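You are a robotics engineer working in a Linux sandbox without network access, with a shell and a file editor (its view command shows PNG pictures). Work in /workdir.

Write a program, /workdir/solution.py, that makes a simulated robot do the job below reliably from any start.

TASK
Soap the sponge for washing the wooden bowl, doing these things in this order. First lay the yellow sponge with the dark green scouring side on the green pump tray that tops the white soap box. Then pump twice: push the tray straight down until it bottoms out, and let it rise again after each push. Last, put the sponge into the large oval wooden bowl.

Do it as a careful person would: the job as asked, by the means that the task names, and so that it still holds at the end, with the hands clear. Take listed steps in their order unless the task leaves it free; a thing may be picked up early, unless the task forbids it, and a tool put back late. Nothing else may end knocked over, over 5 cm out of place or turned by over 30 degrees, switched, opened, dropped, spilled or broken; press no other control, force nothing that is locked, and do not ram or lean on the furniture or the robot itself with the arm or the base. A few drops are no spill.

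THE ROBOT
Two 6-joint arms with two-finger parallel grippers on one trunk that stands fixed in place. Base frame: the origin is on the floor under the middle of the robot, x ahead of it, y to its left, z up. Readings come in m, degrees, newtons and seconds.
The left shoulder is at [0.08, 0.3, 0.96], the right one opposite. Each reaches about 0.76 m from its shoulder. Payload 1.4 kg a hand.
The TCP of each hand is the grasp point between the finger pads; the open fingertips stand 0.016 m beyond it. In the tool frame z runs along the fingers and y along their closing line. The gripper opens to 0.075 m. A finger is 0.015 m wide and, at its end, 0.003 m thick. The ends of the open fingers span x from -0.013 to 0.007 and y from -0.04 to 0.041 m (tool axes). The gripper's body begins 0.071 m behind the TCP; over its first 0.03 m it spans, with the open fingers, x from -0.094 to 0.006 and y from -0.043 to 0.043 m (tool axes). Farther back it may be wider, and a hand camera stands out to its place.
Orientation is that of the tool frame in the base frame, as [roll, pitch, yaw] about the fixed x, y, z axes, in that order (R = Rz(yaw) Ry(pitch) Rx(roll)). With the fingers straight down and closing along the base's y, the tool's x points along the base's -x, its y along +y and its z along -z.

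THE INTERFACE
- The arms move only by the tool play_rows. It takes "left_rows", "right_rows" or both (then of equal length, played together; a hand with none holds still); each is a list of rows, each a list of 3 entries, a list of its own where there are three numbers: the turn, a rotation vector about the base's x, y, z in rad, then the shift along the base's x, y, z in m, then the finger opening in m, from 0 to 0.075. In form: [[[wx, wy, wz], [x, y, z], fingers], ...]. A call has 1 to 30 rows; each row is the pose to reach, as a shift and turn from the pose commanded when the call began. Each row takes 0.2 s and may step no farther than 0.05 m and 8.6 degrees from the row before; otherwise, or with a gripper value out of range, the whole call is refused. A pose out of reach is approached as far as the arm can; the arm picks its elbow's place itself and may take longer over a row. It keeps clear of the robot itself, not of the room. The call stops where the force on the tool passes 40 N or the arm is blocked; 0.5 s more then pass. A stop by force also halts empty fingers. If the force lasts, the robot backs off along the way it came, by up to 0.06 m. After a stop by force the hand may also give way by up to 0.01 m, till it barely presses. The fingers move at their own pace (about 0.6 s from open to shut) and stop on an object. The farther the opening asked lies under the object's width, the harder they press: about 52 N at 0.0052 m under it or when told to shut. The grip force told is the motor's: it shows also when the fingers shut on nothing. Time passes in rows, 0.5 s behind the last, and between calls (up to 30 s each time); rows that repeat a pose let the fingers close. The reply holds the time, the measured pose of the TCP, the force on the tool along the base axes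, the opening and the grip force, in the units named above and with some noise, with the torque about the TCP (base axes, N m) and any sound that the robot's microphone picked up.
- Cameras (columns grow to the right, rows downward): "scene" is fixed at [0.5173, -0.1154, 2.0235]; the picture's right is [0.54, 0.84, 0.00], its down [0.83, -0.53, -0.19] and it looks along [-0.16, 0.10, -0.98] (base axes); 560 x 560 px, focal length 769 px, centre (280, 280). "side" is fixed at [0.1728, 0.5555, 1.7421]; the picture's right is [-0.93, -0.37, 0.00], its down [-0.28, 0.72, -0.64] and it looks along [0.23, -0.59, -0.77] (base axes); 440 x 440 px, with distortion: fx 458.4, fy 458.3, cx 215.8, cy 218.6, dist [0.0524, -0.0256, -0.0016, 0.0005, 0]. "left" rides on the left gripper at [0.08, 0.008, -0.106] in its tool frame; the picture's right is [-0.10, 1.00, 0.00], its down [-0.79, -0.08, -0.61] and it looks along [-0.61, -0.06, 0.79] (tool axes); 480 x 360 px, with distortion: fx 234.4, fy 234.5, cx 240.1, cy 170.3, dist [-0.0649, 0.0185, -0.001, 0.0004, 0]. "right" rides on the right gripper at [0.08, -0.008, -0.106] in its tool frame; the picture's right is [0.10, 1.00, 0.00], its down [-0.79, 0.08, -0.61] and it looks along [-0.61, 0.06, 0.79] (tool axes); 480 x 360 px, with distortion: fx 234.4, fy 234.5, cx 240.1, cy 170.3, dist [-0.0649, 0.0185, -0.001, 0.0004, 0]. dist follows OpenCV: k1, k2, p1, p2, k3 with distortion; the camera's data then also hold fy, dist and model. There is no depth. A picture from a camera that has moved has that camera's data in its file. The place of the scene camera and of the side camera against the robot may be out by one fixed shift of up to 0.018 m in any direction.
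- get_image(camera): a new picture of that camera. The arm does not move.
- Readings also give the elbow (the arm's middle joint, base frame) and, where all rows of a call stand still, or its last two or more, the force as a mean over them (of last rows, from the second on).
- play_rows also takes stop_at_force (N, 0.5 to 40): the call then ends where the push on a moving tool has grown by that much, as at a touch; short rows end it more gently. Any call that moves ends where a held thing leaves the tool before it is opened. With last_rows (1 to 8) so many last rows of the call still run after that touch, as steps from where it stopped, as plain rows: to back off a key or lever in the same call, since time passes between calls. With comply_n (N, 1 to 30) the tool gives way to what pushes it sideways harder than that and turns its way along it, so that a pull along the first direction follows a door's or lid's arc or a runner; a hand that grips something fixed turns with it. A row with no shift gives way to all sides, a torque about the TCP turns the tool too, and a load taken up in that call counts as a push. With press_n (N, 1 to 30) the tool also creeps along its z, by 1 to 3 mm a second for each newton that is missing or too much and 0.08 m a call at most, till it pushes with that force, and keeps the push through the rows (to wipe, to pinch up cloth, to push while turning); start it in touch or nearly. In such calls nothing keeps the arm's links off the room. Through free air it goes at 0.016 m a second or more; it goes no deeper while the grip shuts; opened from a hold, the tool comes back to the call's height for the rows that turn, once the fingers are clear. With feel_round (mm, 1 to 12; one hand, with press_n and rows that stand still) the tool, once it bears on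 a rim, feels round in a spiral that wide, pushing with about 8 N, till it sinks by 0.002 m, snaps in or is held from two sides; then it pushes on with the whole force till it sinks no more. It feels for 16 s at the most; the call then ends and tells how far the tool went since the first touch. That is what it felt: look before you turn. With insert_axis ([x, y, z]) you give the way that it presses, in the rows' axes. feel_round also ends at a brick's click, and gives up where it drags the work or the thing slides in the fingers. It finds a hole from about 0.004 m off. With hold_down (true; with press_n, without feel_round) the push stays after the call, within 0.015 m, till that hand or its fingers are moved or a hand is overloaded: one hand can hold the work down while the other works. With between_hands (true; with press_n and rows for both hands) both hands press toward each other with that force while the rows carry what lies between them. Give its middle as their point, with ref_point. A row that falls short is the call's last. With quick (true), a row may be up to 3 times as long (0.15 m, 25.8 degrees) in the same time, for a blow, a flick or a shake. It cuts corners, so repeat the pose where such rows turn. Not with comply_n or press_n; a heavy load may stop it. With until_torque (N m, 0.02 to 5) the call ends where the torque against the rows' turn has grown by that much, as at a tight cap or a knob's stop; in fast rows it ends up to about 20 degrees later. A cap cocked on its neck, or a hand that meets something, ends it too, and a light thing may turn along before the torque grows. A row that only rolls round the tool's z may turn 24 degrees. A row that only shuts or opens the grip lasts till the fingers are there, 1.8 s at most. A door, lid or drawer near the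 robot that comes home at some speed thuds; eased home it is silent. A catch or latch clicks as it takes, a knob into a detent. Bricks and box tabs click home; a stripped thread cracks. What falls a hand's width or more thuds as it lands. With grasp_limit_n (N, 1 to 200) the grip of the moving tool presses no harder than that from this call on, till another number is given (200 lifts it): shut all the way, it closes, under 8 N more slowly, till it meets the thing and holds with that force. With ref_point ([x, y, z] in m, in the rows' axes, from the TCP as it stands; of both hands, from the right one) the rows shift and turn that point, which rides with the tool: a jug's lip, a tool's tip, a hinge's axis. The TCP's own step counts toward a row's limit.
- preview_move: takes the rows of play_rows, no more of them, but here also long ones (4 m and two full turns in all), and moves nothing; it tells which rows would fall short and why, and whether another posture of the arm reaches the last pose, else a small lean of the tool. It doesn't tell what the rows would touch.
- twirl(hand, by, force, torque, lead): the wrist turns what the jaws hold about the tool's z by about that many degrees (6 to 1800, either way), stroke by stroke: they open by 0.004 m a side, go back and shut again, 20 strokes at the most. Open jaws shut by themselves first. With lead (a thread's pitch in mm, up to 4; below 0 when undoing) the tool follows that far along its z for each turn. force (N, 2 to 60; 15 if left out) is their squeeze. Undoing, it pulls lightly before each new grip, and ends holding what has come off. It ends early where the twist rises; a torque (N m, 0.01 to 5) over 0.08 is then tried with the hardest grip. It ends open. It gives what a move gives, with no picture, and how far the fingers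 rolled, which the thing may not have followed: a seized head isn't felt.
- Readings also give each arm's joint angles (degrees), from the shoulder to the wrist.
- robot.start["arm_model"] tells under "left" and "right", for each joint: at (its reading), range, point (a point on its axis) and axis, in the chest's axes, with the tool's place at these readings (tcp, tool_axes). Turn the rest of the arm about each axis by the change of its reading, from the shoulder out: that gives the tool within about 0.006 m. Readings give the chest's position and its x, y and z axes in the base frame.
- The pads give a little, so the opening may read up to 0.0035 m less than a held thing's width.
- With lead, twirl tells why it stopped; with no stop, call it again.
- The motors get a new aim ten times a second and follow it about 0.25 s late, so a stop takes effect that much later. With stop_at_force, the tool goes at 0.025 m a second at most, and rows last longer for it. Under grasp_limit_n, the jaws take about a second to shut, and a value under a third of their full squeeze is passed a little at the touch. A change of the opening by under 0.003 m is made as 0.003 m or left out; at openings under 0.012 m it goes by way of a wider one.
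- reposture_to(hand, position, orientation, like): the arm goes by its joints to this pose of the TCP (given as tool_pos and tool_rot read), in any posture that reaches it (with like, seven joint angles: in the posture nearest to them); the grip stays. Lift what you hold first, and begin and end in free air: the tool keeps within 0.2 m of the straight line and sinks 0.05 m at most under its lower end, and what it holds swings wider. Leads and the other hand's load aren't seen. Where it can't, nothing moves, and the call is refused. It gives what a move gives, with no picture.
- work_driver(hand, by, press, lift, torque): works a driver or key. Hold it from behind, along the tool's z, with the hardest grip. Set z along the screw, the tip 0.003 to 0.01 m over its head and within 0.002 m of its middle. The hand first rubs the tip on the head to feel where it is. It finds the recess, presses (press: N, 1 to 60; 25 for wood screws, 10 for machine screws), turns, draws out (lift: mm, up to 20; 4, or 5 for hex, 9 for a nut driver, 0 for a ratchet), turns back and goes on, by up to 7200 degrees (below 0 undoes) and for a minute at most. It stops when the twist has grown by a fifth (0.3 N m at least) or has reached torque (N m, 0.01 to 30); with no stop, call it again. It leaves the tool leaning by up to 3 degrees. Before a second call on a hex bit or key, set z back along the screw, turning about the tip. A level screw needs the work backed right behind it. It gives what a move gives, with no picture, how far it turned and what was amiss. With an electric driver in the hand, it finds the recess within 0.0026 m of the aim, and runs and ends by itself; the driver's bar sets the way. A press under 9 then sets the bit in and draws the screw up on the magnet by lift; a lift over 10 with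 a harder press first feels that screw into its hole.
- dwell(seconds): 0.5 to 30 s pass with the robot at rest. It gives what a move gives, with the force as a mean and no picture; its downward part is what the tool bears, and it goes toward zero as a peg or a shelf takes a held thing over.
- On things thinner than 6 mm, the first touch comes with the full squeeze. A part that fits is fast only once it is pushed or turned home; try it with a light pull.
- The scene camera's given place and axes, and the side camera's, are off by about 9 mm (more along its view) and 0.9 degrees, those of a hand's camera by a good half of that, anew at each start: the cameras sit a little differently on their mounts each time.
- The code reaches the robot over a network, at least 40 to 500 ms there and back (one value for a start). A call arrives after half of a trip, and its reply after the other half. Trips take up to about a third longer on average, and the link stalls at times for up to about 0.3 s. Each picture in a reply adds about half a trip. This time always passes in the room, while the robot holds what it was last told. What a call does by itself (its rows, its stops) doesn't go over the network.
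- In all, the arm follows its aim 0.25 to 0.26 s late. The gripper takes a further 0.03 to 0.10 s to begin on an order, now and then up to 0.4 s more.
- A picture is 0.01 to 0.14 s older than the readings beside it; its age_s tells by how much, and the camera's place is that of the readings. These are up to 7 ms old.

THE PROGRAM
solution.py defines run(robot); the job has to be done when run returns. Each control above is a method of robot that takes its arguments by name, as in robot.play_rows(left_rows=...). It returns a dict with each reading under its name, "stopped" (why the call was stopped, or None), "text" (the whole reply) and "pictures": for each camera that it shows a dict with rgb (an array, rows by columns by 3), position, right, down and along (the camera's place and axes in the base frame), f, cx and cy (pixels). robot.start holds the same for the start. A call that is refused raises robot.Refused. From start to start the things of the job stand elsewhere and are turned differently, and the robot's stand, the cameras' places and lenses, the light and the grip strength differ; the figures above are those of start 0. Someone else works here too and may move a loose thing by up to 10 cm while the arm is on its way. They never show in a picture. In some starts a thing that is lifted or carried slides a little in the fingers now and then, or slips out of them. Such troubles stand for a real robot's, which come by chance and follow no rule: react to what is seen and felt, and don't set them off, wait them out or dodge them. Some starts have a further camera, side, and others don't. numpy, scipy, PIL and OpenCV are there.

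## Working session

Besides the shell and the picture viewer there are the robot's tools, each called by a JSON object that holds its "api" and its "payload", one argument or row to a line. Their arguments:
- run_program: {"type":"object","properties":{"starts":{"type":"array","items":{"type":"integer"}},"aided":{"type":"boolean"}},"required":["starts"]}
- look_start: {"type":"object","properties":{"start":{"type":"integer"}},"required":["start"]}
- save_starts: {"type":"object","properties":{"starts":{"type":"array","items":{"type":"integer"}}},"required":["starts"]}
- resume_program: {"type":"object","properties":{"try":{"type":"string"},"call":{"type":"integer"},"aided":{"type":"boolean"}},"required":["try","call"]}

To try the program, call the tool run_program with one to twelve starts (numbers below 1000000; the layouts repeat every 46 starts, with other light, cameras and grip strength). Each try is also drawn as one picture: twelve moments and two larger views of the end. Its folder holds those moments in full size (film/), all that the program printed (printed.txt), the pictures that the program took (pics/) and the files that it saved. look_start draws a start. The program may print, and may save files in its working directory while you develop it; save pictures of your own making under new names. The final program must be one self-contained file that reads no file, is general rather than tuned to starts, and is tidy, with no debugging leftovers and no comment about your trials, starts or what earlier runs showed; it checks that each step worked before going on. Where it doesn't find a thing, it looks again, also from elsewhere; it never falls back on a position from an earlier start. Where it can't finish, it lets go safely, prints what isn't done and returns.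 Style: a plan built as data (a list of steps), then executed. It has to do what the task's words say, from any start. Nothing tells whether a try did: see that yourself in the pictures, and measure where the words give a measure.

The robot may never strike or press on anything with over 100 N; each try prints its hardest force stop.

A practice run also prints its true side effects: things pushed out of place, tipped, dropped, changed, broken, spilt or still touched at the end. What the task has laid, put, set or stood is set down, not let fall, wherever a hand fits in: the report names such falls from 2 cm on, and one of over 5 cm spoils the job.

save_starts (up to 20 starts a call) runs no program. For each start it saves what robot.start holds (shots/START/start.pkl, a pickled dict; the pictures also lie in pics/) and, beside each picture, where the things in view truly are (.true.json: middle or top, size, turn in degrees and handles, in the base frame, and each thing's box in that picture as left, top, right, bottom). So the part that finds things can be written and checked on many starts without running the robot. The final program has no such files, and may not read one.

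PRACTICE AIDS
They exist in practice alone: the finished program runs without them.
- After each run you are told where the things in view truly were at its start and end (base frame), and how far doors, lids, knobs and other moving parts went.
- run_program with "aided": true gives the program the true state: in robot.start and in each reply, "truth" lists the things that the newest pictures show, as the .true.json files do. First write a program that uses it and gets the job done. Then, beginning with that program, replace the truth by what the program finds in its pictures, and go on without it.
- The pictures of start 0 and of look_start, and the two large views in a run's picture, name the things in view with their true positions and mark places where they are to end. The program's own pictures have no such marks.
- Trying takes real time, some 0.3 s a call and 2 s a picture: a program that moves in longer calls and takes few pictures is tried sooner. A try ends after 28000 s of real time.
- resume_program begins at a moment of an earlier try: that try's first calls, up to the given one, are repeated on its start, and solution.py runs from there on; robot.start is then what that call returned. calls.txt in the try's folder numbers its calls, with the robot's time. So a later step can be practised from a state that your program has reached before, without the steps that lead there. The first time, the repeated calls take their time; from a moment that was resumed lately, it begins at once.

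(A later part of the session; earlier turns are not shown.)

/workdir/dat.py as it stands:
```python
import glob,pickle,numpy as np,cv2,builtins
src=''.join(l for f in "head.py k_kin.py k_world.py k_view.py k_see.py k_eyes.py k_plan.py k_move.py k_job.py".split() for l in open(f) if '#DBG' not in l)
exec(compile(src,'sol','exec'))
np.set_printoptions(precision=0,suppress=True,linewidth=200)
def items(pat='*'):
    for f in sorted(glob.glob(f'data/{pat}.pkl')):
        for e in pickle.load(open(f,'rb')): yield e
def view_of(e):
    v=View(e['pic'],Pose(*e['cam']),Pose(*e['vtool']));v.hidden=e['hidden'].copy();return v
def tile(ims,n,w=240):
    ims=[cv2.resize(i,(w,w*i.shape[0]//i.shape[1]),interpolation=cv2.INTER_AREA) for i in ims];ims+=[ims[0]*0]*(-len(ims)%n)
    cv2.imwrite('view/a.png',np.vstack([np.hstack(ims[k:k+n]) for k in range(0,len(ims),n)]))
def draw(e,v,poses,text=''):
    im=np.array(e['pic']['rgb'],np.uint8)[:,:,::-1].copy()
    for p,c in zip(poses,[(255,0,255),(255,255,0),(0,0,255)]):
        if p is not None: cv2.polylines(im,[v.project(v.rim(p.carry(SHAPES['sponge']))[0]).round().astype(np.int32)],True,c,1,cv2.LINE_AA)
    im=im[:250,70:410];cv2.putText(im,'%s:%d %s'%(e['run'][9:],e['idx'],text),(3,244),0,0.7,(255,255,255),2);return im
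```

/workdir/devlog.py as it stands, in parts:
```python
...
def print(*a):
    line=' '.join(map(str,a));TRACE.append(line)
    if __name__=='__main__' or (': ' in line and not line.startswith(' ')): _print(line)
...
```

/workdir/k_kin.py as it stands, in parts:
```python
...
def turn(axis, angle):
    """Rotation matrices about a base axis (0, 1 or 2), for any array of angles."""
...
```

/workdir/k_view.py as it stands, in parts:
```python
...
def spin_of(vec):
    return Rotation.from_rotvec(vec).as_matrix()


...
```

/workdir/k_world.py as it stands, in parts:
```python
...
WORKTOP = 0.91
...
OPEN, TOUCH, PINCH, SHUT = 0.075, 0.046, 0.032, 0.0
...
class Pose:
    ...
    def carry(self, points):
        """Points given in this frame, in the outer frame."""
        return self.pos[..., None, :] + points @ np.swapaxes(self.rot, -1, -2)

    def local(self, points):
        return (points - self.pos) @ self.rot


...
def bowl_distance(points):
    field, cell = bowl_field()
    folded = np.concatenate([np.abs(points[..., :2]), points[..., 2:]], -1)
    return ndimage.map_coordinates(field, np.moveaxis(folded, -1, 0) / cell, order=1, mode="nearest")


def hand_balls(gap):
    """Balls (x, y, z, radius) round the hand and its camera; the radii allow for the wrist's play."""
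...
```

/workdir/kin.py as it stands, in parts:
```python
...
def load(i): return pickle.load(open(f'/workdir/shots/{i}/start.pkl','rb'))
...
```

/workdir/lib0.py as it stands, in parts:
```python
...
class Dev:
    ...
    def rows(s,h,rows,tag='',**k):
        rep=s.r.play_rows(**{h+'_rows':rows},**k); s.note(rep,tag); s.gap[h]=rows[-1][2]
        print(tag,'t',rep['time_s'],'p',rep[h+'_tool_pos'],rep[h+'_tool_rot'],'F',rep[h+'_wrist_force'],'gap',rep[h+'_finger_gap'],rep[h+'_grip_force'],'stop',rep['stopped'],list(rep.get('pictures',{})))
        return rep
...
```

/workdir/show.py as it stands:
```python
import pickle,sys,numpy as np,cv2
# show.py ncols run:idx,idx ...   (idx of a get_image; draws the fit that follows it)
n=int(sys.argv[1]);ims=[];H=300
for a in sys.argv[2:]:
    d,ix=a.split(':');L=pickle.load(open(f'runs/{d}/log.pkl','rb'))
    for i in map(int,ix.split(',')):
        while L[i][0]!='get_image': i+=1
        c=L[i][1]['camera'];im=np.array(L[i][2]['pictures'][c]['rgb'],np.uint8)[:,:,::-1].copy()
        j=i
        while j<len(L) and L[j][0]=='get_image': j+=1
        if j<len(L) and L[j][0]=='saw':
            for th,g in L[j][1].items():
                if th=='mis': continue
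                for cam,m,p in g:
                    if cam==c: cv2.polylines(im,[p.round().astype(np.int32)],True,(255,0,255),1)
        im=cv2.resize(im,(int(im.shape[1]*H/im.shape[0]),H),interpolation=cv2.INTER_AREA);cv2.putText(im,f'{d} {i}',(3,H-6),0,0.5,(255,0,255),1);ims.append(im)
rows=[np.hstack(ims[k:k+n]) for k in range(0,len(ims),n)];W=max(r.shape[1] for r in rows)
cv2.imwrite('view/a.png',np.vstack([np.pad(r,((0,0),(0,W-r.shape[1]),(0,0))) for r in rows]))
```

```bash
cd /workdir && cat > bowlmv.py <<'E'
import pickle,sys,numpy as np
np.set_printoptions(precision=3,suppress=True,linewidth=220)
for d in sys.argv[1:]:
    L=pickle.load(open('runs/'+d+'/log.pkl','rb'));tr=open('runs/'+d+'/trace.txt').read().split('\n')
    a=int([l for l in tr if ' vantage ' in l][-1].split()[0]);T={}
    print(d)
    for i,(name,k,r) in enumerate(L):
        for t in r.get('truth',[]): T[t['name']]=t
        if i<a or name!='play_rows': continue
        h='left' if 'left_rows' in k else 'right';rows=k[h+'_rows'];b=T['wooden dough bowl']
        print(i,h[0],len(rows),np.array(rows[-1][1]),'->',np.array(r[h+'_tool_pos']),np.array(r[h+'_tool_rot']).round(),'F',r[h+'_wrist_force'],'g',r[h+'_finger_gap'],'bowl',b['centre'],b['yaw'],'sp',T['sponge']['centre'])
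E
python bowlmv.py 042_start244 042_start238; python bowlrep.py '03[0-9]_*' '04*' | cut -c1-170
```

```text
042_start244
165 r 22 [ 0.141  0.079 -0.058] -> [ 0.631 -0.108  1.069] [141.  40. 128.] F [-5.2, -1.1, -1.6] g 0.0318 bowl [0.72, -0.164, 0.962] -8.0 sp [0.648, -0.105, 1.063]
169 r 30 [ 0.007 -0.023 -0.073] -> [ 0.64  -0.13   1.001] [150.  34. 134.] F [-5.2, -1.3, -1.8] g 0.0318 bowl [0.72, -0.164, 0.962] -8.0 sp [0.655, -0.128, 0.99]
170 r 1 [-0.    -0.002 -0.004] -> [ 0.638 -0.133  0.991] [153.  34. 135.] F [-14.1, -3.9, -5.9] g 0.0318 bowl [0.72, -0.164, 0.962] -8.0 sp [0.653, -0.131, 0.979]
174 r 5 [ 0.015  0.005 -0.021] -> [ 0.65  -0.129  0.972] [153.  33. 135.] F [-7.1, -2.1, -1.2] g 0.0318 bowl [0.72, -0.164, 0.962] -8.0 sp [0.664, -0.128, 0.959]
175 r 1 [0.    0.    0.002] -> [ 0.651 -0.129  0.972] [153.  33. 135.] F [-14.2, -4.2, -4.3] g 0.0318 bowl [0.72, -0.164, 0.962] -8.0 sp [0.665, -0.128, 0.959]
180 r 5 [0. 0. 0.] -> [ 0.656 -0.127  0.975] [151.  34. 134.] F [-1.3, -0.3, -0.5] g 0.0747 bowl [0.719, -0.161, 0.962] -5.0 sp [0.664, -0.126, 0.957]
181 r 1 [-0.005 -0.002  0.007] -> [ 0.649 -0.129  0.971] [154.  32. 136.] F [-4.7, -1.2, -1.2] g 0.0751 bowl [0.719, -0.161, 0.962] -5.0 sp [0.661, -0.127, 0.957]
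182 r 7 [-0.037 -0.011  0.058] -> [ 0.614 -0.141  1.019] [154.  33. 136.] F [-3.6, -1.0, -4.5] g 0.0751 bowl [0.705, -0.162, 0.962] -3.0 sp [0.644, -0.133, 0.956]
183 r 5 [0. 0. 0.] -> [ 0.614 -0.142  1.027] [153.  33. 135.] F [-2.5, -0.9, -2.9] g 0.0318 bowl [0.705, -0.162, 0.962] -3.0 sp [0.644, -0.133, 0.956]
184 r 21 [-0.122 -0.045  0.094] -> [ 0.49  -0.186  1.13 ] [ 178.   38. -165.] F [-6.5, 0.4, -5.3] g 0.0318 bowl [0.705, -0.162, 0.962] -3.0 sp [0.644, -0.133, 0.956]
185 r 2 [ 0.002 -0.001 -0.009] -> [ 0.492 -0.187  1.12 ] [ 179.   36. -165.] F [5.7, 1.9, 6.5] g 0.0318 bowl [0.705, -0.162, 0.962] -3.0 sp [0.644, -0.133, 0.956]
186 r 30 [0.124 0.043 0.007] -> [ 0.617 -0.142  1.117] [-127.   -0.  -81.] F [3.2, 2.0, 0.2] g 0.0318 bowl [0.705, -0.162, 0.962] -3.0 sp [0.644, -0.133, 0.956]
187 r 2 [-0.001 -0.002  0.01 ] -> [ 0.616 -0.144  1.127] [-127.   -0.  -81.] F [-1.1, 0.3, -2.6] g 0.0318 bowl [0.705, -0.162, 0.962] -3.0 sp [0.644, -0.133, 0.956]
190 r 30 [-0.417 -0.128 -0.043] -> [ 0.201 -0.272  1.096] [ 175.   33. -179.] F [1.0, 3.2, 3.4] g 0.0318 bowl [0.705, -0.162, 0.962] -3.0 sp [0.644, -0.133, 0.956]
191 r 7 [-0.014 -0.028 -0.022] -> [ 0.187 -0.302  1.073] [-179.   24.  180.] F [-0.4, -2.3, -1.6] g 0.0318 bowl [0.705, -0.162, 0.962] -3.0 sp [0.644, -0.133, 0.956]
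192 r 3 [-0.001  0.002 -0.01 ] -> [ 0.182 -0.301  1.062] [-180.   22.  180.] F [0.8, 1.5, 2.7] g 0.0318 bowl [0.705, -0.162, 0.962] -3.0 sp [0.644, -0.133, 0.956]
042_start238
132 r 30 [ 0.122 -0.038 -0.064] -> [ 0.624 -0.183  1.077] [174.  54. 176.] F [-10.8, -1.8, -5.5] g 0.034 bowl [0.766, -0.192, 0.962] -171.0 sp [0.629, -0.182, 1.062]
133 r 3 [ 0.01  -0.004 -0.003] -> [ 0.634 -0.186  1.079] [169.  55. 172.] F [-1.3, -1.2, -0.1] g 0.034 bowl [0.766, -0.192, 0.962] -171.0 sp [0.64, -0.184, 1.064]
134 r 3 [ 0.005  0.    -0.011] -> [ 0.641 -0.185  1.066] [168.  54. 170.] F [-8.2, -1.8, -3.9] g 0.034 bowl [0.766, -0.192, 0.962] -171.0 sp [0.646, -0.184, 1.051]
138 r 21 [ 0.041  0.001 -0.067] -> [ 0.683 -0.182  1.002] [148.  42. 143.] F [7.8, 1.8, 2.9] g 0.034 bowl [0.766, -0.192, 0.962] -171.0 sp [0.688, -0.178, 0.987]
142 r 5 [ 0.015  0.002 -0.026] -> [ 0.698 -0.181  0.979] [148.  42. 143.] F [2.2, 0.6, 1.2] g 0.034 bowl [0.766, -0.192, 0.962] -171.0 sp [0.702, -0.178, 0.964]
143 r 1 [0.    0.    0.002] -> [ 0.698 -0.181  0.979] [148.  42. 143.] F [-10.1, -0.6, -2.3] g 0.034 bowl [0.766, -0.192, 0.962] -171.0 sp [0.703, -0.178, 0.964]
148 r 5 [0. 0. 0.] -> [ 0.699 -0.179  0.981] [148.  42. 143.] F [-1.3, 0.3, -0.1] g 0.0752 bowl [0.765, -0.19, 0.962] -169.0 sp [0.705, -0.178, 0.952]
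149 r 1 [-0.001 -0.002  0.007] -> [ 0.699 -0.181  0.99 ] [148.  42. 143.] F [-12.1, -0.8, -2.3] g 0.0752 bowl [0.765, -0.19, 0.962] -169.0 sp [0.705, -0.178, 0.952]
150 r 7 [-0.039 -0.011  0.045] -> [ 0.66  -0.193  1.018] [150.  41. 144.] F [14.6, 1.7, 4.7] g 0.0752 bowl [0.754, -0.193, 0.962] -168.0 sp [0.682, -0.194, 0.953]
151 r 5 [0. 0. 0.] -> [ 0.657 -0.194  1.017] [150.  40. 144.] F [-1.6, -0.6, -1.9] g 0.0316 bowl [0.754, -0.193, 0.962] -168.0 sp [0.682, -0.194, 0.953]
152 r 20 [-0.15   0.051  0.117] -> [ 0.507 -0.142  1.146] [ 157.   43. -176.] F [-5.1, 0.0, -5.3] g 0.0316 bowl [0.754, -0.193, 0.962] -168.0 sp [0.682, -0.194, 0.953]
153 r 3 [ 0.001 -0.001 -0.011] -> [ 0.507 -0.144  1.134] [ 157.   41. -177.] F [2.8, 0.4, 2.3] g 0.0316 bowl [0.754, -0.193, 0.962] -168.0 sp [0.682, -0.194, 0.953]
154 r 29 [ 0.141 -0.022 -0.016] -> [ 0.646 -0.165  1.118] [-121.    2.  -81.] F [-4.7, -1.8, -2.0] g 0.0316 bowl [0.754, -0.193, 0.962] -168.0 sp [0.682, -0.194, 0.953]
157 r 30 [-0.463 -0.112 -0.046] -> [ 0.188 -0.278  1.074] [174.  27. 177.] F [-0.7, 2.6, 1.7] g 0.0316 bowl [0.754, -0.193, 0.962] -168.0 sp [0.682, -0.194, 0.953]
158 r 5 [ 0.002 -0.023 -0.01 ] -> [ 0.189 -0.303  1.062] [180.  24. 180.] F [-1.0, 3.9, 3.5] g 0.0316 bowl [0.754, -0.193, 0.962] -168.0 sp [0.682, -0.194, 0.953]
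034_start80 r cost 12. pred 16 drop 19 endz 47 top 82 | bowl in  4mm   4° out  5mm   0° [10. 54. 35. 45. 10. 17.] [-0.004  0.07   0.998]
034_start83 r cost 6.2 pred 8 drop 7 endz 16 top 32 | bowl in  0mm   0° out  0mm   0° [18. 56. 33. 47.  1. 16.] [0.084 0.213 0.973]
034_start88 r cost 4. pred 6 drop 3 endz 36 top 60 | bowl in  0mm   0° out  0mm   0° [13. 53. 35. 54.  5. -1.] [-0.269 -0.129  0.954]
034_start89 r cost 0.6 pred 6 drop 0 endz 37 top 61 | bowl in  0mm   0° out  0mm   0° [  3.  18.  88.  48.  -7. -20.] [-0.385 -0.003  0.923]
034_start90 r cost 9. pred 18 drop 2 endz 59 top 107 | bowl in  0mm   0° out  0mm   0° [-1. 53. 41. 27.  9.  9.] [ 0.98   0.036 -0.197]
034_start91 r cost 7.9 pred 17 drop 1 endz 59 top 107 | bowl in  0mm   0° out  0mm   0° [ 2. 53. 40. 30.  1.  1.] [-0.99  -0.006  0.142]
034_start92 r cost 6.6 pred 3 drop 0 endz 49 top 86 | bowl in  0mm   0° out  4mm   2° [13. 54. 38. 41.  4. 43.] [-0.363  0.401  0.841]
034_start93 r cost 11. pred 21 drop 0 endz 59 top 107 | bowl in  0mm   0° out  0mm   0° [14. 51. 43. 29. 14.  9.] [-0.999  0.024  0.045]
034_start94 r cost 11.2 pred 21 drop 0 endz 59 top 107 | bowl in  0mm   0° out  0mm   0° [ 9. 50. 45. 25.  3.  6.] [ 1.    -0.016  0.014]
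034_start95 r cost 0.7 pred 5 drop 3 endz 35 top 58 | bowl in  0mm   0° out  0mm   0° [  3.  41.  54.  59. -13. -22.] [-0.545 -0.013  0.838]
034_start96 r cost 0.9 pred 6 drop -1 endz 33 top 53 | bowl in  0mm   0° out  0mm   0° [11. 50. 44. 46. -1.  4.] [ 0.072 -0.014  0.997]
035_start100 r cost 14.3 pred 16 drop 15 endz 43 top 74 | bowl in  0mm   0° out  1mm   1° [10. 57. 35. 34.  5. 40.] [-0.014  0.451  0.893]
035_start101 r cost 0.7 pred 6 drop 1 endz 40 top 69 | bowl in  0mm   0° out  0mm   0° [  8.  41.  51.  69.  -4. -21.] [0.388 0.05  0.92 ]
035_start102 r cost 7.3 pred 17 drop 29 endz 32 top 51 | bowl in  0mm   0° out  0mm   0° [ 3. 50. 43. 31. -2. -0.] [0.981 0.003 0.194]
035_start103 r cost 11.1 pred 21 drop 1 endz 59 top 107 | bowl in  0mm   0° out  0mm   0° [15. 45. 56. 22. 16. 13.] [ 0.999 -0.017  0.033]
035_start104 r cost 21.8 pred 31 drop 5 endz 59 top 107 | bowl in  0mm   0° out  1mm   1° [ 8. 64. 31. 10.  5. -1.] [-0.994 -0.012 -0.107]
035_start105 r cost 7.6 pred 6 drop 7 endz 39 top 67 | bowl in  0mm   0° out  0mm   0° [ 6. 57. 30. 52. -7. 32.] [-0.348  0.392  0.851]
035_start81 r cost 5.1 pred 6 drop 10 endz 41 top 71 | bowl in  0mm   0° out  2mm   2° [  3.  53.  34.  50.  -1. -11.] [-0.223 -0.095  0.97 ]
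035_start83 r cost 8.1 pred 17 drop 1 endz 59 top 107 | bowl in  0mm   0° out  0mm   0° [25. 49. 47. 30. 33. 21.] [-0.991  0.009  0.133]
035_start95 r cost 0.7 pred 6 drop 5 endz 33 top 54 | bowl in  0mm   0° out  0mm   0° [  5.  46.  44.  66. -11. -21.] [-0.361 -0.003  0.932]
035_start97 r cost 9.9 pred 17 drop 0 endz 59 top 107 | bowl in  0mm   0° out  0mm   0° [11. 60. 34. 20. -0.  2.] [-0.99   0.002 -0.139]
035_start98 r cost 13.9 pred 21 drop 1 endz 59 top 107 | bowl in  0mm   0° out  0mm   0° [13. 61. 30. 24. 15. 10.] [-0.987 -0.061 -0.146]
035_start99 r cost 9.9 pred 19 drop 1 endz 59 top 107 | bowl in  0mm   0° out  0mm   0° [10. 58. 34. 26. -6. -2.] [ 0.974 -0.034 -0.225]
036_start106 r cost 21.1 pred 30 drop 23 endz 42 top 72 | bowl in  0mm   0° out  5mm   5° [20. 54. 34. 52. 22. 46.] [-0.068  0.302  0.951]
036_start107 r cost 8.8 pred 18 drop 1 endz 59 top 107 | bowl in  0mm   0° out  0mm   0° [ -0.  51.  44.  25. -16. -10.] [-0.987  0.044 -0.152]
036_start108 r cost 9.5 pred 18 drop 0 endz 59 top 107 | bowl in  0mm   0° out  1mm   1° [  5.  57.  38.  21. -11.  -6.] [-0.994  0.06  -0.092]
036_start109 r cost 2.3 pred 4 drop 9 endz 39 top 66 | bowl in  0mm   0° out  0mm   0° [ -0.  51.  37.  58.  -5. -17.] [-0.12  -0.091  0.989]
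036_start110 r cost 14.8 pred 24 drop 0 endz 59 top 107 | bowl in  0mm   0° out  0mm   0° [20. 39. 74. -0. 17. 14.] [-0.998 -0.058  0.04 ]
036_start111 r cost 5. pred 6 drop 6 endz 38 top 64 | bowl in  0mm   0° out  0mm   0° [ 3. 54. 34. 53.  4. 17.] [-0.367  0.141  0.92 ]
036_start112 r cost 0.8 pred 6 drop 5 endz 39 top 65 | bowl in  0mm   0° out  0mm   0° [10. 29. 70. 51. -0.  8.] [ 0.565 -0.013  0.825]
036_start113 r cost 8.1 pred 17 drop 1 endz 60 top 107 | bowl in  0mm   0° out  0mm   0° [-0. 52. 44. 24. -2. -0.] [-1.     0.001 -0.013]
036_start114 r cost 19.9 pred 29 drop -1 endz 59 top 107 | bowl in  0mm   0° out  2mm  -1° [ 3. 64. 29. 12.  6. -0.] [-0.998  0.048 -0.05 ]
036_start115 r cost 9.9 pred 10 drop 10 endz 37 top 63 | bowl in  0mm   0° out  0mm   0° [  7.  60.  30.  40.  13. -13.] [-0.13  -0.313  0.941]
036_start116 r cost 0.4 pred 6 drop -1 endz 38 top 64 | bowl in  0mm   0° out  0mm   0° [ 7. 49. 49. 41. -5. -8.] [0.38  0.01  0.925]
036_start117 r cost 0.4 pred 5 drop 2 endz 32 top 52 | bowl in  0mm   0° out  0mm   0° [ 8. 30. 74. 43.  3. -3.] [-0.339 -0.001  0.941]
040_start110 r cost 15.1 pred 25 drop 33 endz 28 top 44 | bowl in  0mm   0° out  0mm   0° [20. 39. 71.  3. 20. 10.] [-0.999  0.009  0.047]
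040_start201 r cost 2. pred 2 drop 13 endz 37 top 62 | bowl in  0mm   0° out  0mm   0° [ -2.  49.  42.  54. -12. -27.] [-0.269 -0.123  0.955]
040_start208 r cost 0.4 pred 6 drop -1 endz 35 top 59 | bowl in  0mm   0° out  0mm   0° [ 8. 49. 46. 45. -9. -4.] [0.209 0.055 0.976]
040_start224 r cost 14.5 pred 23 drop 1 endz 59 top 107 | bowl in  0mm   0° out  0mm   0° [10. 62. 32. 16.  6.  3.] [ 1.    -0.002 -0.007]
042_start238 r cost 10.3 pred 11 drop 11 endz 43 top 74 | bowl in  0mm   0° out 12mm   3° [ 9. 57. 35. 38.  3. 32.] [-0.068  0.357  0.932]
042_start244 r cost 7.7 pred 5 drop 3 endz 46 top 80 | bowl in  0mm   0° out 15mm   5° [16. 54. 36. 48. 12. 49.] [-0.31   0.428  0.849]
```

```bash
cd /workdir && cat hooktest.py; echo ------; cat hookfeat.py; echo -----; cat retreat.py; cat replay.py | head -60
```

```text
import numpy as np
from scipy.spatial.transform import Rotation as R
np.set_printoptions(precision=1,suppress=True)
H='left'
def eased(count):
    t = np.arange(1, count + 1) / count
    return t - np.sin(2 * np.pi * t) / (2 * np.pi) * 0.8
def run(robot):
    S={'r':robot.start}
    def pos(): return np.array(S['r'][H+'_tool_pos'])
    def rot(): return R.from_euler('xyz',S['r'][H+'_tool_rot'],degrees=True)
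    def sp():
        t=next(t for t in S['r']['truth'] if t['name']=='sponge');return np.array(t['centre']),t['top_z']
    R0=rot();p0=pos();s0=sp()[0]
    def line(goal,step,gap=0.075):
        d=goal-pos();w=(R0*rot().inv()).as_rotvec()
        S['r']=robot.play_rows(**{H+'_rows':[[list(w*k),list(d*k),gap] for k in eased(int(np.linalg.norm(d)/step)+1)]})
    z=R0.as_matrix()[:,2];y=R0.as_matrix()[:,1];y=y*[1,1,0];y/=np.linalg.norm(y);f=z*[1,1,0];f/=np.linalg.norm(f);up=np.array([0,0,1.])
    unit=lambda v:v/np.linalg.norm(v)
    ways={'out':unit(up-0.6*(z@f)*f),'up':up,'axis':-z}
    def rel(): return (sp()[0]-s0)@np.array([f,y,up]).T*1000
    side=1
    for name,step in [('out',0.01),('out',0.003),('axis',0.01),('up',0.01),('axis',0.003)]:
        for push in (0.006,0.006,0.009,0.009):
            base=p0+(sp()[0]-s0)*[1,1,0]
            line(base+side*push*y,0.004);line(base+side*push*y,0.004)
            a=rel();p=pos()
            line(p+0.035/ways[name][2]*ways[name],step)
            hooked=sp()[0][2]>s0[2]+0.002
            print(name,step,side*push,'lat %.1f'%((p-base)@y*1000),a,rel(),'HOOKED' if hooked else '')
            if hooked:
                line(p,0.005);print('   down',rel())
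                line(p-side*0.005*y,0.004);print('   aside',rel())
                line(pos()+0.035*ways['out'],0.004);print('   up',rel())
                if sp()[0][2]>s0[2]+0.002:
                    line(p,0.005);line(p,0.005,0.04);line(p,0.005,0.04);line(p,0.005);line(p,0.005);print('   pinched',rel())
                    line(pos()+0.035*ways['out'],0.004);print('   up',rel())
            if abs(rel()[2])>4: print('lost');return
            base=p0+(sp()[0]-s0)*[1,1,0]
            line(base+0.032*ways['out'],0.005);line(base+0.032*ways['out'],0.005);line(base,0.005);line(base,0.005)
            side=-1 if rel()[1]>0 else 1
------
from dat import *
import re
ims=[];n=0
for e in items():
    if e['by']!='leave': continue
    v=view_of(e);tool=Pose(*e['tool']);known=Pose(*e['known']);box=Pose(*e['box']);T=v.tool@tool.inverted()
    sp=opened(v.coloured(80,175,0.2,0.1)&~v.hidden,5)>0
    o=[]
    for m in (0.016,0.024,0.03):
        exp=v.silhouette((T@known).carry(slab(SPONGE+m)))
        tray=v.silhouette((T@box).carry(slab(TRAY+m,BOX[2]-0.004)))
        near=v.covered_by(v.tool.carry(np.array([[0,s*0.02,0.016] for s in(-1,1)])),[0.035]*2)
        o.append((sp&near&~exp&~tray).sum())
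    mer=[l for l in open('runs/%s/trace.txt'%e['run']) if l.startswith('  %d saw'%e['idx'])]
    print(e['run'],e['idx'],o,mer[0].strip()[:70] if mer else '')
    if o[0]: ims.append(draw(e,v,[T@known,]))
tile(ims,4,340)
-----
import glob,pickle,sys,numpy as np
np.set_printoptions(precision=0,suppress=True)
R=[]
for d in sorted(sum([glob.glob(f'runs/{p}') for p in sys.argv[1:]],[])):
    try: L=pickle.load(open(d+'/log.pkl','rb'));tr=open(d+'/trace.txt').read().split('\n')
    except Exception: continue
    def sp(i):
        while True:
            t=[t for t in L[i][2].get('truth',[]) if t['name']=='sponge']
            if t: return np.array(t[0]['centre'])
            i-=1
    for k,l in enumerate(tr[:-1]):
        if ' release ' in l and ' glance sponge ' in tr[k+1] and 'bowl' not in [x for x in tr[:k] if x[:4] in ('bowl','seat','fetc')][-1]:
            i=int(l.split()[0])+1;j=next(int(x.split()[0]) for x in tr[k+1:] if ' saw ' in x)
            R.append((d[5:],i,(sp(i)-sp(i-1))*1000,(sp(j)-sp(i))*1000))
a=np.array([np.linalg.norm(r[3]) for r in R]);print(len(a),'moved >1.5:',(a>1.5).sum(),'>4:',(a>4).sum())
b=np.array([np.linalg.norm(r[2][:2]) for r in R]);print('sideways at release',np.percentile(b,[50,75,90,98]),'drop',np.percentile([-r[2][2] for r in R],[0,10,50,90,100]))
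for r in R:
    if np.linalg.norm(r[3])>2.5: print(*r)
import sys,time,pickle
exec(open('solution.py').read())
class FR:
    def __init__(s,st): s.start=st;s.Refused=Exception;s.pics={}
    def get_image(s,camera): return {'pictures':{camera:s.pics[camera]}}
def replay(d,want):
    """yields (i, job, camera) at each get_image, with the room set to the truth"""
    L=pickle.load(open('runs/'+d+'/log.pkl','rb'));fr=FR(L[0][2]);lg=Logged(fr);job=Job(lg);lg.saw=lambda *a:None
    job.room.front=0.4;job.room.left=0.2
    for i,(n,k,r) in enumerate(L):
        lg.note(r)
        if n=='play_rows': job.eyes.link.state=r
        if n=='get_image':
            fr.pics[k['camera']]=r['pictures'][k['camera']];lg.log=lg.log[:1]
            for t in('sponge','box','bowl'): setattr(job.room,t,lg.true(t))
            if want(i,L): yield i,job,k['camera'],L
            elif k['camera'] in HANDS and job.arms[k['camera']]['finger_gap']>0.073: job.eyes.view(k['camera'])
```

```bash
cd /workdir && cat > nearrep2.py <<'E'
import glob,pickle,re,sys,numpy as np
R=[]
for d in sorted(glob.glob('runs/*')):
    try: tr=open(d+'/trace.txt').read().split('\n')
    except Exception: continue
    L=None;last=None;pend=False;ctx=''
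    for k,l in enumerate(tr):
        m=re.search(r'^\s+(\d+) saw sponge (\S+) d\[(.*?)\].* mis z(-?\d+)',l)
        if l[:4] in('bowl','seat','fetc'): ctx=l[:4]
        if ' release ' in l and ctx=='seat': base=last;pend=True
        elif pend and m and base is not None:
            dz=int(m[4])-base;tz=-int(m[3].split()[2]);R.append((d[5:],int(m[1]),m[2],dz,tz));pend=False
        elif pend and ('NONE' in l): R.append((d[5:],int(l.split()[0]),'NONE',0,0));pend=False
        m=re.search(r' mis z(-?\d+)',l)
        if m: last=int(m[1])
print(len(R));dz=np.array([r[3] for r in R]);print(np.percentile(dz,[0,5,25,50,75,90,95,99,100]))
for r in R:
    if r[3]>=9 or abs(r[4])>4 or r[2]=='NONE': print(r)
E
python nearrep2.py
```

```text
175
[-11.    -4.    -1.     1.     3.     7.6   12.    20.56  32.  ]
('013_start27', 52, 'NONE', 0, 0)
('014_start16', 82, '0.63', 19, 23)
('015_start28', 171, '0.84', 15, -7)
('016_start28', 94, '0.71', 25, -1)
('016_start35', 51, '0.21', -2, -21)
('016_start38', 64, '0.27', 12, 0)
('017_start43', 80, '0.82', 14, -5)
('018_start43', 55, '0.43', 19, 30)
('018_start56', 52, '0.44', 10, -3)
('022_start43', 55, '0.75', 10, -4)
('022_start57', 48, '0.62', -5, -201)
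('022_start60', 61, '0.42', 19, 24)
('027_start60', 68, '0.62', 9, -1)
('027_start64', 58, '0.23', 32, -6)
('027_start64', 151, '1.00', 12, 2)
('028_start79', 53, '0.49', 9, -4)
('028_start80', 177, '0.84', 11, -2)
('028_start82', 53, 'NONE', 0, 0)
('028_start83', 47, '0.26', -2, 42)
('034_start89', 64, '0.72', 10, -3)
('035_start102', 56, '0.39', 12, -4)
('036_start108', 58, 'NONE', 0, 0)
('042_start244', 64, '0.73', 16, -3)
```

```bash
cd /workdir && cat dat.py; cat harvest.py; python show.py 4 014_start16:82 018_start43:55 022_start60:61 027_start64:58 016_start28:94 028_start83:47 015_start28:171 017_start43:80 035_start102:56 016_start38:64 027_start64:151 028_start80:177
```

```text
import glob,pickle,numpy as np,cv2,builtins
src=''.join(l for f in "head.py k_kin.py k_world.py k_view.py k_see.py k_eyes.py k_plan.py k_move.py k_job.py".split() for l in open(f) if '#DBG' not in l)
exec(compile(src,'sol','exec'))
np.set_printoptions(precision=0,suppress=True,linewidth=200)
def items(pat='*'):
    for f in sorted(glob.glob(f'data/{pat}.pkl')):
        for e in pickle.load(open(f,'rb')): yield e
def view_of(e):
    v=View(e['pic'],Pose(*e['cam']),Pose(*e['vtool']));v.hidden=e['hidden'].copy();return v
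def tile(ims,n,w=240):
    ims=[cv2.resize(i,(w,w*i.shape[0]//i.shape[1]),interpolation=cv2.INTER_AREA) for i in ims];ims+=[ims[0]*0]*(-len(ims)%n)
    cv2.imwrite('view/a.png',np.vstack([np.hstack(ims[k:k+n]) for k in range(0,len(ims),n)]))
def draw(e,v,poses,text=''):
    im=np.array(e['pic']['rgb'],np.uint8)[:,:,::-1].copy()
    for p,c in zip(poses,[(255,0,255),(255,255,0),(0,0,255)]):
        if p is not None: cv2.polylines(im,[v.project(v.rim(p.carry(SHAPES['sponge']))[0]).round().astype(np.int32)],True,c,1,cv2.LINE_AA)
    im=im[:250,70:410];cv2.putText(im,'%s:%d %s'%(e['run'][9:],e['idx'],text),(3,244),0,0.7,(255,255,255),2);return im
# replays logged runs with the build that made them and keeps every close look at the sponge
import sys,pickle,numpy as np,types,inspect
for d in sys.argv[1:]:
    src=open(f'runs/{d}/solution.py').read().replace('robot.save()','pass')
    m=types.ModuleType('m');sys.modules['m']=m;exec(compile(src,'sol','exec'),m.__dict__)
    L=pickle.load(open(f'runs/{d}/log.pkl','rb'));calls=[(i,e) for i,e in enumerate(L) if e[0] in('play_rows','get_image')]
    class R:
        Refused=type('Refused',(Exception,),{});start=L[0][2];i=0
        def nxt(s,**k):
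            s.idx,e=calls[s.i];s.i+=1;s.last=e[2];return e[2]
        play_rows=get_image=nxt
    r=R();out=[];view=m.Eyes.view
    def spy(self,camera):
        v=view(self,camera);st=[f.function for f in inspect.stack()[1:6]]
        fr=next((f for f in inspect.stack()[1:4] if f.function in('close_up','glance')),None)
        if fr and fr.frame.f_locals['thing']=='sponge':
            a=self.arms[camera];t=self.link.robot.true('sponge');P=lambda p:(p.pos,p.rot)
            out.append(dict(run=d,idx=r.idx,kind=fr.function,by=st[st.index(fr.function)+1],hand=camera,pic=r.last['pictures'][camera],cam=(v.pos,v.axes.T),vtool=P(v.tool),tool=P(a.tool),hidden=v.hidden,
              known=P(self.room.sponge),box=P(self.room.box),soaped=self.soaped,true=P(t),top=self.link.robot.T['sponge']['top_z'],gap=a['finger_gap']))
        return v
    m.Eyes.view=spy;m.print=lambda *a:None
    m.run(r);pickle.dump(out,open(f'data/{d}.pkl','wb'));print(d,r.i,len(calls),len(out),flush=True)
```

View /workdir/view/a.png

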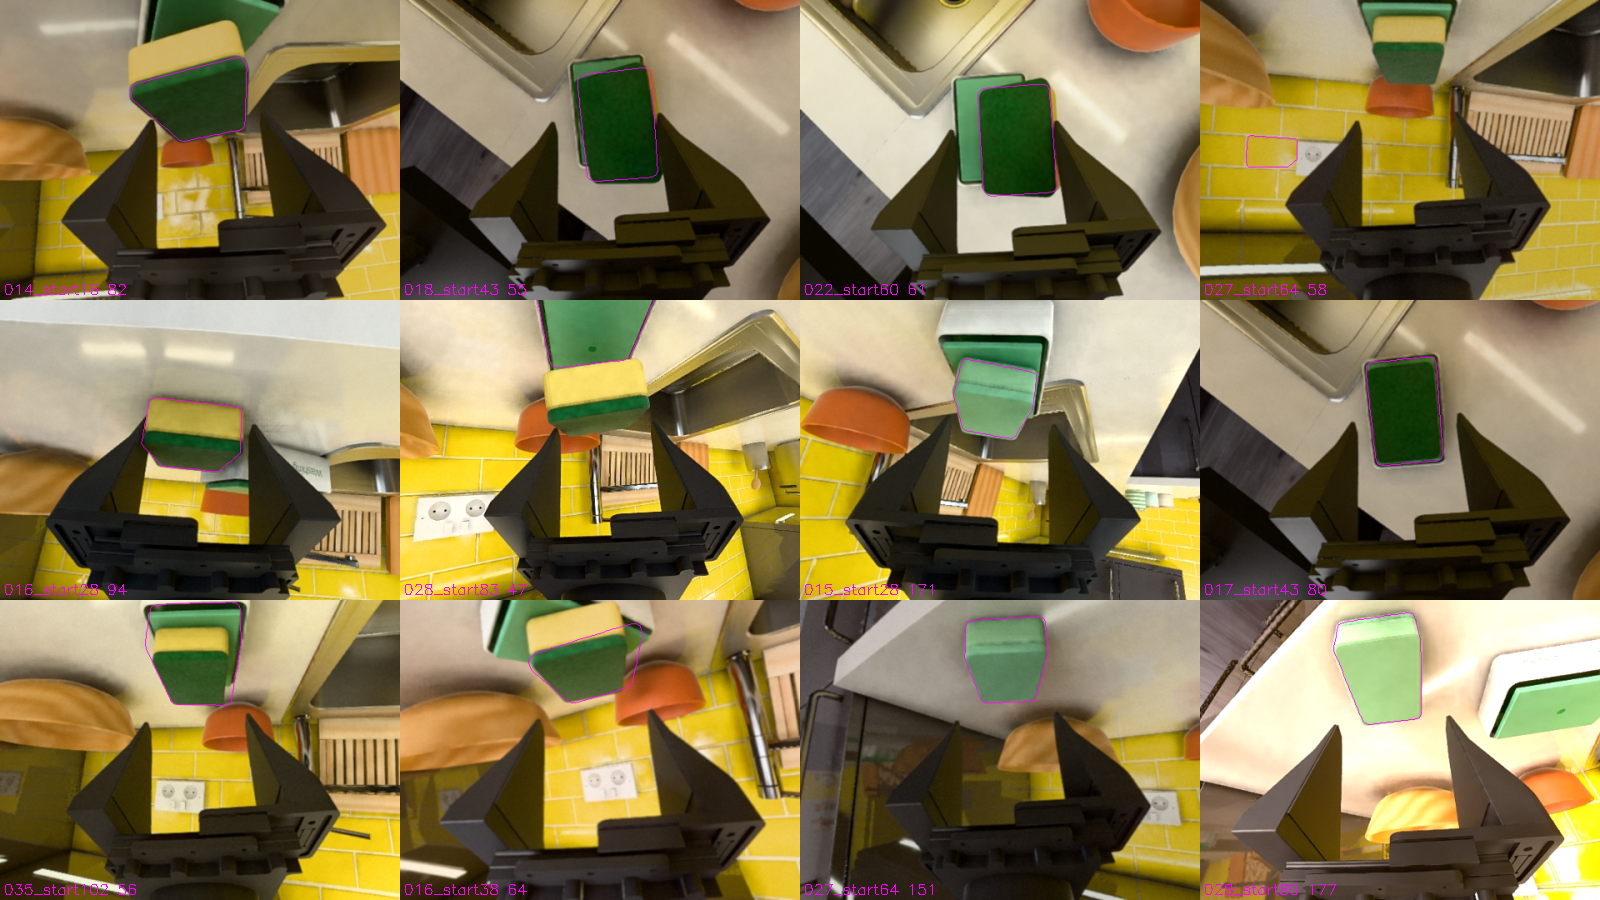

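```bash
cd /workdir && cat > exitrep.py <<'E'
from dat import *
import sys,re
np.set_printoptions(precision=0,suppress=True,linewidth=220)
def reading(r,h): return Pose(np.array(r[h+'_tool_pos']),Rotation.from_euler('xyz',r[h+'_tool_rot'],degrees=True).as_matrix())
def cases(pats):
  for d in sorted(sum([glob.glob(f'runs/{p}') for p in pats],[])):
    try: L=pickle.load(open(d+'/log.pkl','rb'));tr=open(d+'/trace.txt').read().split('\n')
    except Exception: continue
    if 'truth' not in L[0][2]: continue
    ks=[k for k,l in enumerate(tr) if l.startswith('bowl [')]
    if not ks: continue
    rel=[l for l in tr[ks[-1]:] if ' release ' in l]
    if not rel: continue
    i=int(rel[0].split()[0]);h={'r':'right','l':'left'}[rel[0].split()[2]]
    mis=[l[1]['mis'] for l in L[:i] if l[0]=='saw' and 'mis' in l[1] and l[1]['mis'][0]==h][-1]
    def th(i,n):
        while True:
            t=[t for t in L[i][2].get('truth',[]) if t['name']==n]
            if t: return t[0]
            i-=1
    P=[j for j in range(len(L)) if L[j][0]=='play_rows'];js=[max(j for j in P if j<i)]+[j for j in P if j>i][:3]
    bowls=[th(j,'wooden dough bowl') for j in js];bowls=[Pose(np.array(b['centre'][:2]+[WORKTOP]),turn(2,np.radians(b['yaw']))) for b in bowls]
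    M=Pose(mis[1],spin_of(np.radians(mis[2])))
    tools=[reading(L[j][2],h) for j in js];tools=[Pose(t.pos-M.pos,M.rot.T@t.rot) for t in tools]
    yield d,h,L,js,bowls,tools,M
if __name__=='__main__':
  B=hand_balls(OPEN)
  for d,h,L,js,bowls,tools,M in cases(sys.argv[1:]):
    mv=[1000*np.linalg.norm(bowls[k+1].pos-bowls[k].pos) for k in range(3)]
    f=lambda t:1000*(bowl_distance(bowls[0].local(t.carry(B[:,:3])))-B[:,3])
    way=np.array([f(Pose(tools[2].pos+s*(tools[3].pos-tools[2].pos),tools[2].rot)) for s in np.linspace(0,1,8)])
    a=f(tools[0]);w=way.min(0)
    print(d[5:],'moved',np.array(mv),'at rest %.0f (ball %d)'%(a[4:].min(),4+a[4:].argmin()),'way %.0f (ball %d at %d)'%(w.min(),w.argmin(),way.min(1).argmin()),'first',1000*(tools[2].pos-tools[0].pos),'then',1000*(tools[3].pos-tools[2].pos))
E
OMP_NUM_THREADS=1 python exitrep.py '03[0-9]_*' '04*'
```

```text
034_start80 moved [2. 0. 4.] at rest -1 (ball 9) way -2 (ball 8 at 2) first [-2.  0.  0.] then [-44.  -5.  43.]
034_start83 moved [0. 0. 0.] at rest 58 (ball 14) way 56 (ball 14 at 0) first [ 0. -1. -3.] then [-1. -1.  0.]
034_start88 moved [0. 0. 0.] at rest 5 (ball 19) way 9 (ball 20 at 0) first [ 1. -1. 11.] then [-32.   1.  33.]
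034_start89 moved [0. 0. 0.] at rest 3 (ball 8) way 6 (ball 8 at 0) first [ 1.  0. 11.] then [-15.  -4.  52.]
034_start90 moved [0. 0. 0.] at rest 3 (ball 9) way 11 (ball 9 at 0) first [ 0.  1. 11.] then [-41.   3.  31.]
034_start91 moved [0. 0. 0.] at rest -0 (ball 10) way 8 (ball 10 at 0) first [2. 0. 9.] then [-41.  -1.  34.]
034_start92 moved [2. 0. 2.] at rest 9 (ball 10) way 6 (ball 8 at 4) first [-1.  0.  2.] then [-33. -13.  46.]
034_start93 moved [0. 0. 0.] at rest -6 (ball 20) way -4 (ball 20 at 0) first [-2.  1.  3.] then [-30.  -1.  40.]
034_start94 moved [0. 0. 0.] at rest 8 (ball 20) way 8 (ball 20 at 0) first [ 0. -1.  7.] then [-25.  -2.  42.]
034_start95 moved [0. 0. 0.] at rest 13 (ball 20) way 17 (ball 8 at 0) first [ 1. -5.  7.] then [-23.  -4.  53.]
034_start96 moved [0. 0. 0.] at rest 7 (ball 18) way 14 (ball 11 at 0) first [-2. -1.  7.] then [-22.  -5.  51.]
035_start100 moved [0. 0. 1.] at rest -2 (ball 18) way -9 (ball 8 at 7) first [ 2. -1. 10.] then [-45. -11.  29.]
035_start101 moved [0. 0. 0.] at rest 10 (ball 8) way 14 (ball 8 at 0) first [ 1. -1. 14.] then [-25.  -3.  55.]
035_start102 moved [0. 0. 0.] at rest 9 (ball 10) way 15 (ball 10 at 0) first [-1. -0.  6.] then [-36.  -2.  39.]
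035_start103 moved [0. 0. 0.] at rest -1 (ball 20) way 2 (ball 20 at 0) first [-3. -0.  4.] then [-33.   3.  41.]
035_start104 moved [0. 0. 1.] at rest -7 (ball 10) way -2 (ball 10 at 0) first [-1. -0.  4.] then [-36.  -4.  41.]
035_start105 moved [0. 0. 0.] at rest 3 (ball 18) way 8 (ball 7 at 0) first [-5. -1.  4.] then [-29. -15.  58.]
035_start81 moved [1. 1. 0.] at rest 4 (ball 8) way 2 (ball 8 at 0) first [-4. -2.  1.] then [-29.   0.  59.]
035_start83 moved [0. 0. 0.] at rest 1 (ball 11) way 13 (ball 18 at 0) first [ 2.  1. 13.] then [-40.   9.  28.]
035_start95 moved [0. 0. 0.] at rest 5 (ball 20) way 9 (ball 20 at 0) first [-2. -0. 10.] then [-24. -11.  49.]
035_start97 moved [0. 0. 0.] at rest 1 (ball 20) way 1 (ball 11 at 0) first [-4. -1. -4.] then [-42.  -8.  53.]
035_start98 moved [0. 0. 0.] at rest -4 (ball 20) way -2 (ball 20 at 0) first [-2. -1.  6.] then [-54.  -2.  25.]
035_start99 moved [0. 0. 0.] at rest 3 (ball 18) way 2 (ball 18 at 0) first [1. 1. 2.] then [-42. -12.  44.]
036_start106 moved [5. 0. 1.] at rest -5 (ball 7) way -7 (ball 7 at 0) first [-3. -1. -1.] then [-36.  -5.  48.]
036_start107 moved [0. 0. 0.] at rest 4 (ball 8) way 15 (ball 8 at 0) first [-0.  0. 12.] then [-40. -10.  23.]
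036_start108 moved [0. 0. 1.] at rest -1 (ball 10) way 10 (ball 18 at 0) first [-3.  0. 13.] then [-40. -10.  26.]
036_start109 moved [0. 0. 0.] at rest 10 (ball 18) way 12 (ball 8 at 1) first [-0. -0.  3.] then [-30.  -4.  54.]
036_start110 moved [0. 0. 0.] at rest 1 (ball 20) way 4 (ball 20 at 0) first [-2. -0.  3.] then [-24.  -6.  51.]
036_start111 moved [0. 0. 0.] at rest 5 (ball 18) way 8 (ball 8 at 3) first [-1. -1. 11.] then [-32.  -2.  38.]
036_start112 moved [0. 0. 0.] at rest 13 (ball 20) way 17 (ball 20 at 0) first [ 2.  2. 14.] then [-18.  -4.  53.]
036_start113 moved [0. 0. 0.] at rest 4 (ball 10) way 10 (ball 8 at 0) first [-0. -1.  8.] then [-39.   1.  31.]
036_start114 moved [0. 0. 2.] at rest -1 (ball 11) way -1 (ball 11 at 0) first [-2. -0. -1.] then [-39.   2.  48.]
036_start115 moved [0. 0. 0.] at rest -4 (ball 18) way -2 (ball 18 at 0) first [-2. -1. -1.] then [-30.  13.  51.]
036_start116 moved [0. 0. 0.] at rest 24 (ball 20) way 19 (ball 20 at 7) first [-3. -1.  3.] then [-26.  -8.  43.]
036_start117 moved [0. 0. 0.] at rest 12 (ball 9) way 12 (ball 9 at 0) first [-1. -1.  4.] then [-15.  -1.  56.]
040_start110 moved [0. 0. 0.] at rest 1 (ball 18) way 2 (ball 18 at 0) first [-2.  0. -0.] then [-33.  -2.  51.]
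040_start201 moved [0. 0. 0.] at rest 9 (ball 8) way 7 (ball 8 at 1) first [-4. -1.  3.] then [-26.  -7.  51.]
040_start208 moved [0. 0. 0.] at rest 15 (ball 5) way 10 (ball 1 at 0) first [0. 0. 7.] then [-29. -13.  44.]
040_start224 moved [0. 0. 0.] at rest -2 (ball 11) way 10 (ball 7 at 6) first [-2. -1. 14.] then [-46.  -5.  11.]
042_start238 moved [ 2.  0. 11.] at rest -3 (ball 18) way -7 (ball 8 at 5) first [ 0. -0. 11.] then [-39. -12.  28.]
042_start244 moved [ 3.  0. 14.] at rest -3 (ball 10) way -9 (ball 8 at 4) first [-2. -0. -1.] then [-35. -13.  48.]
```

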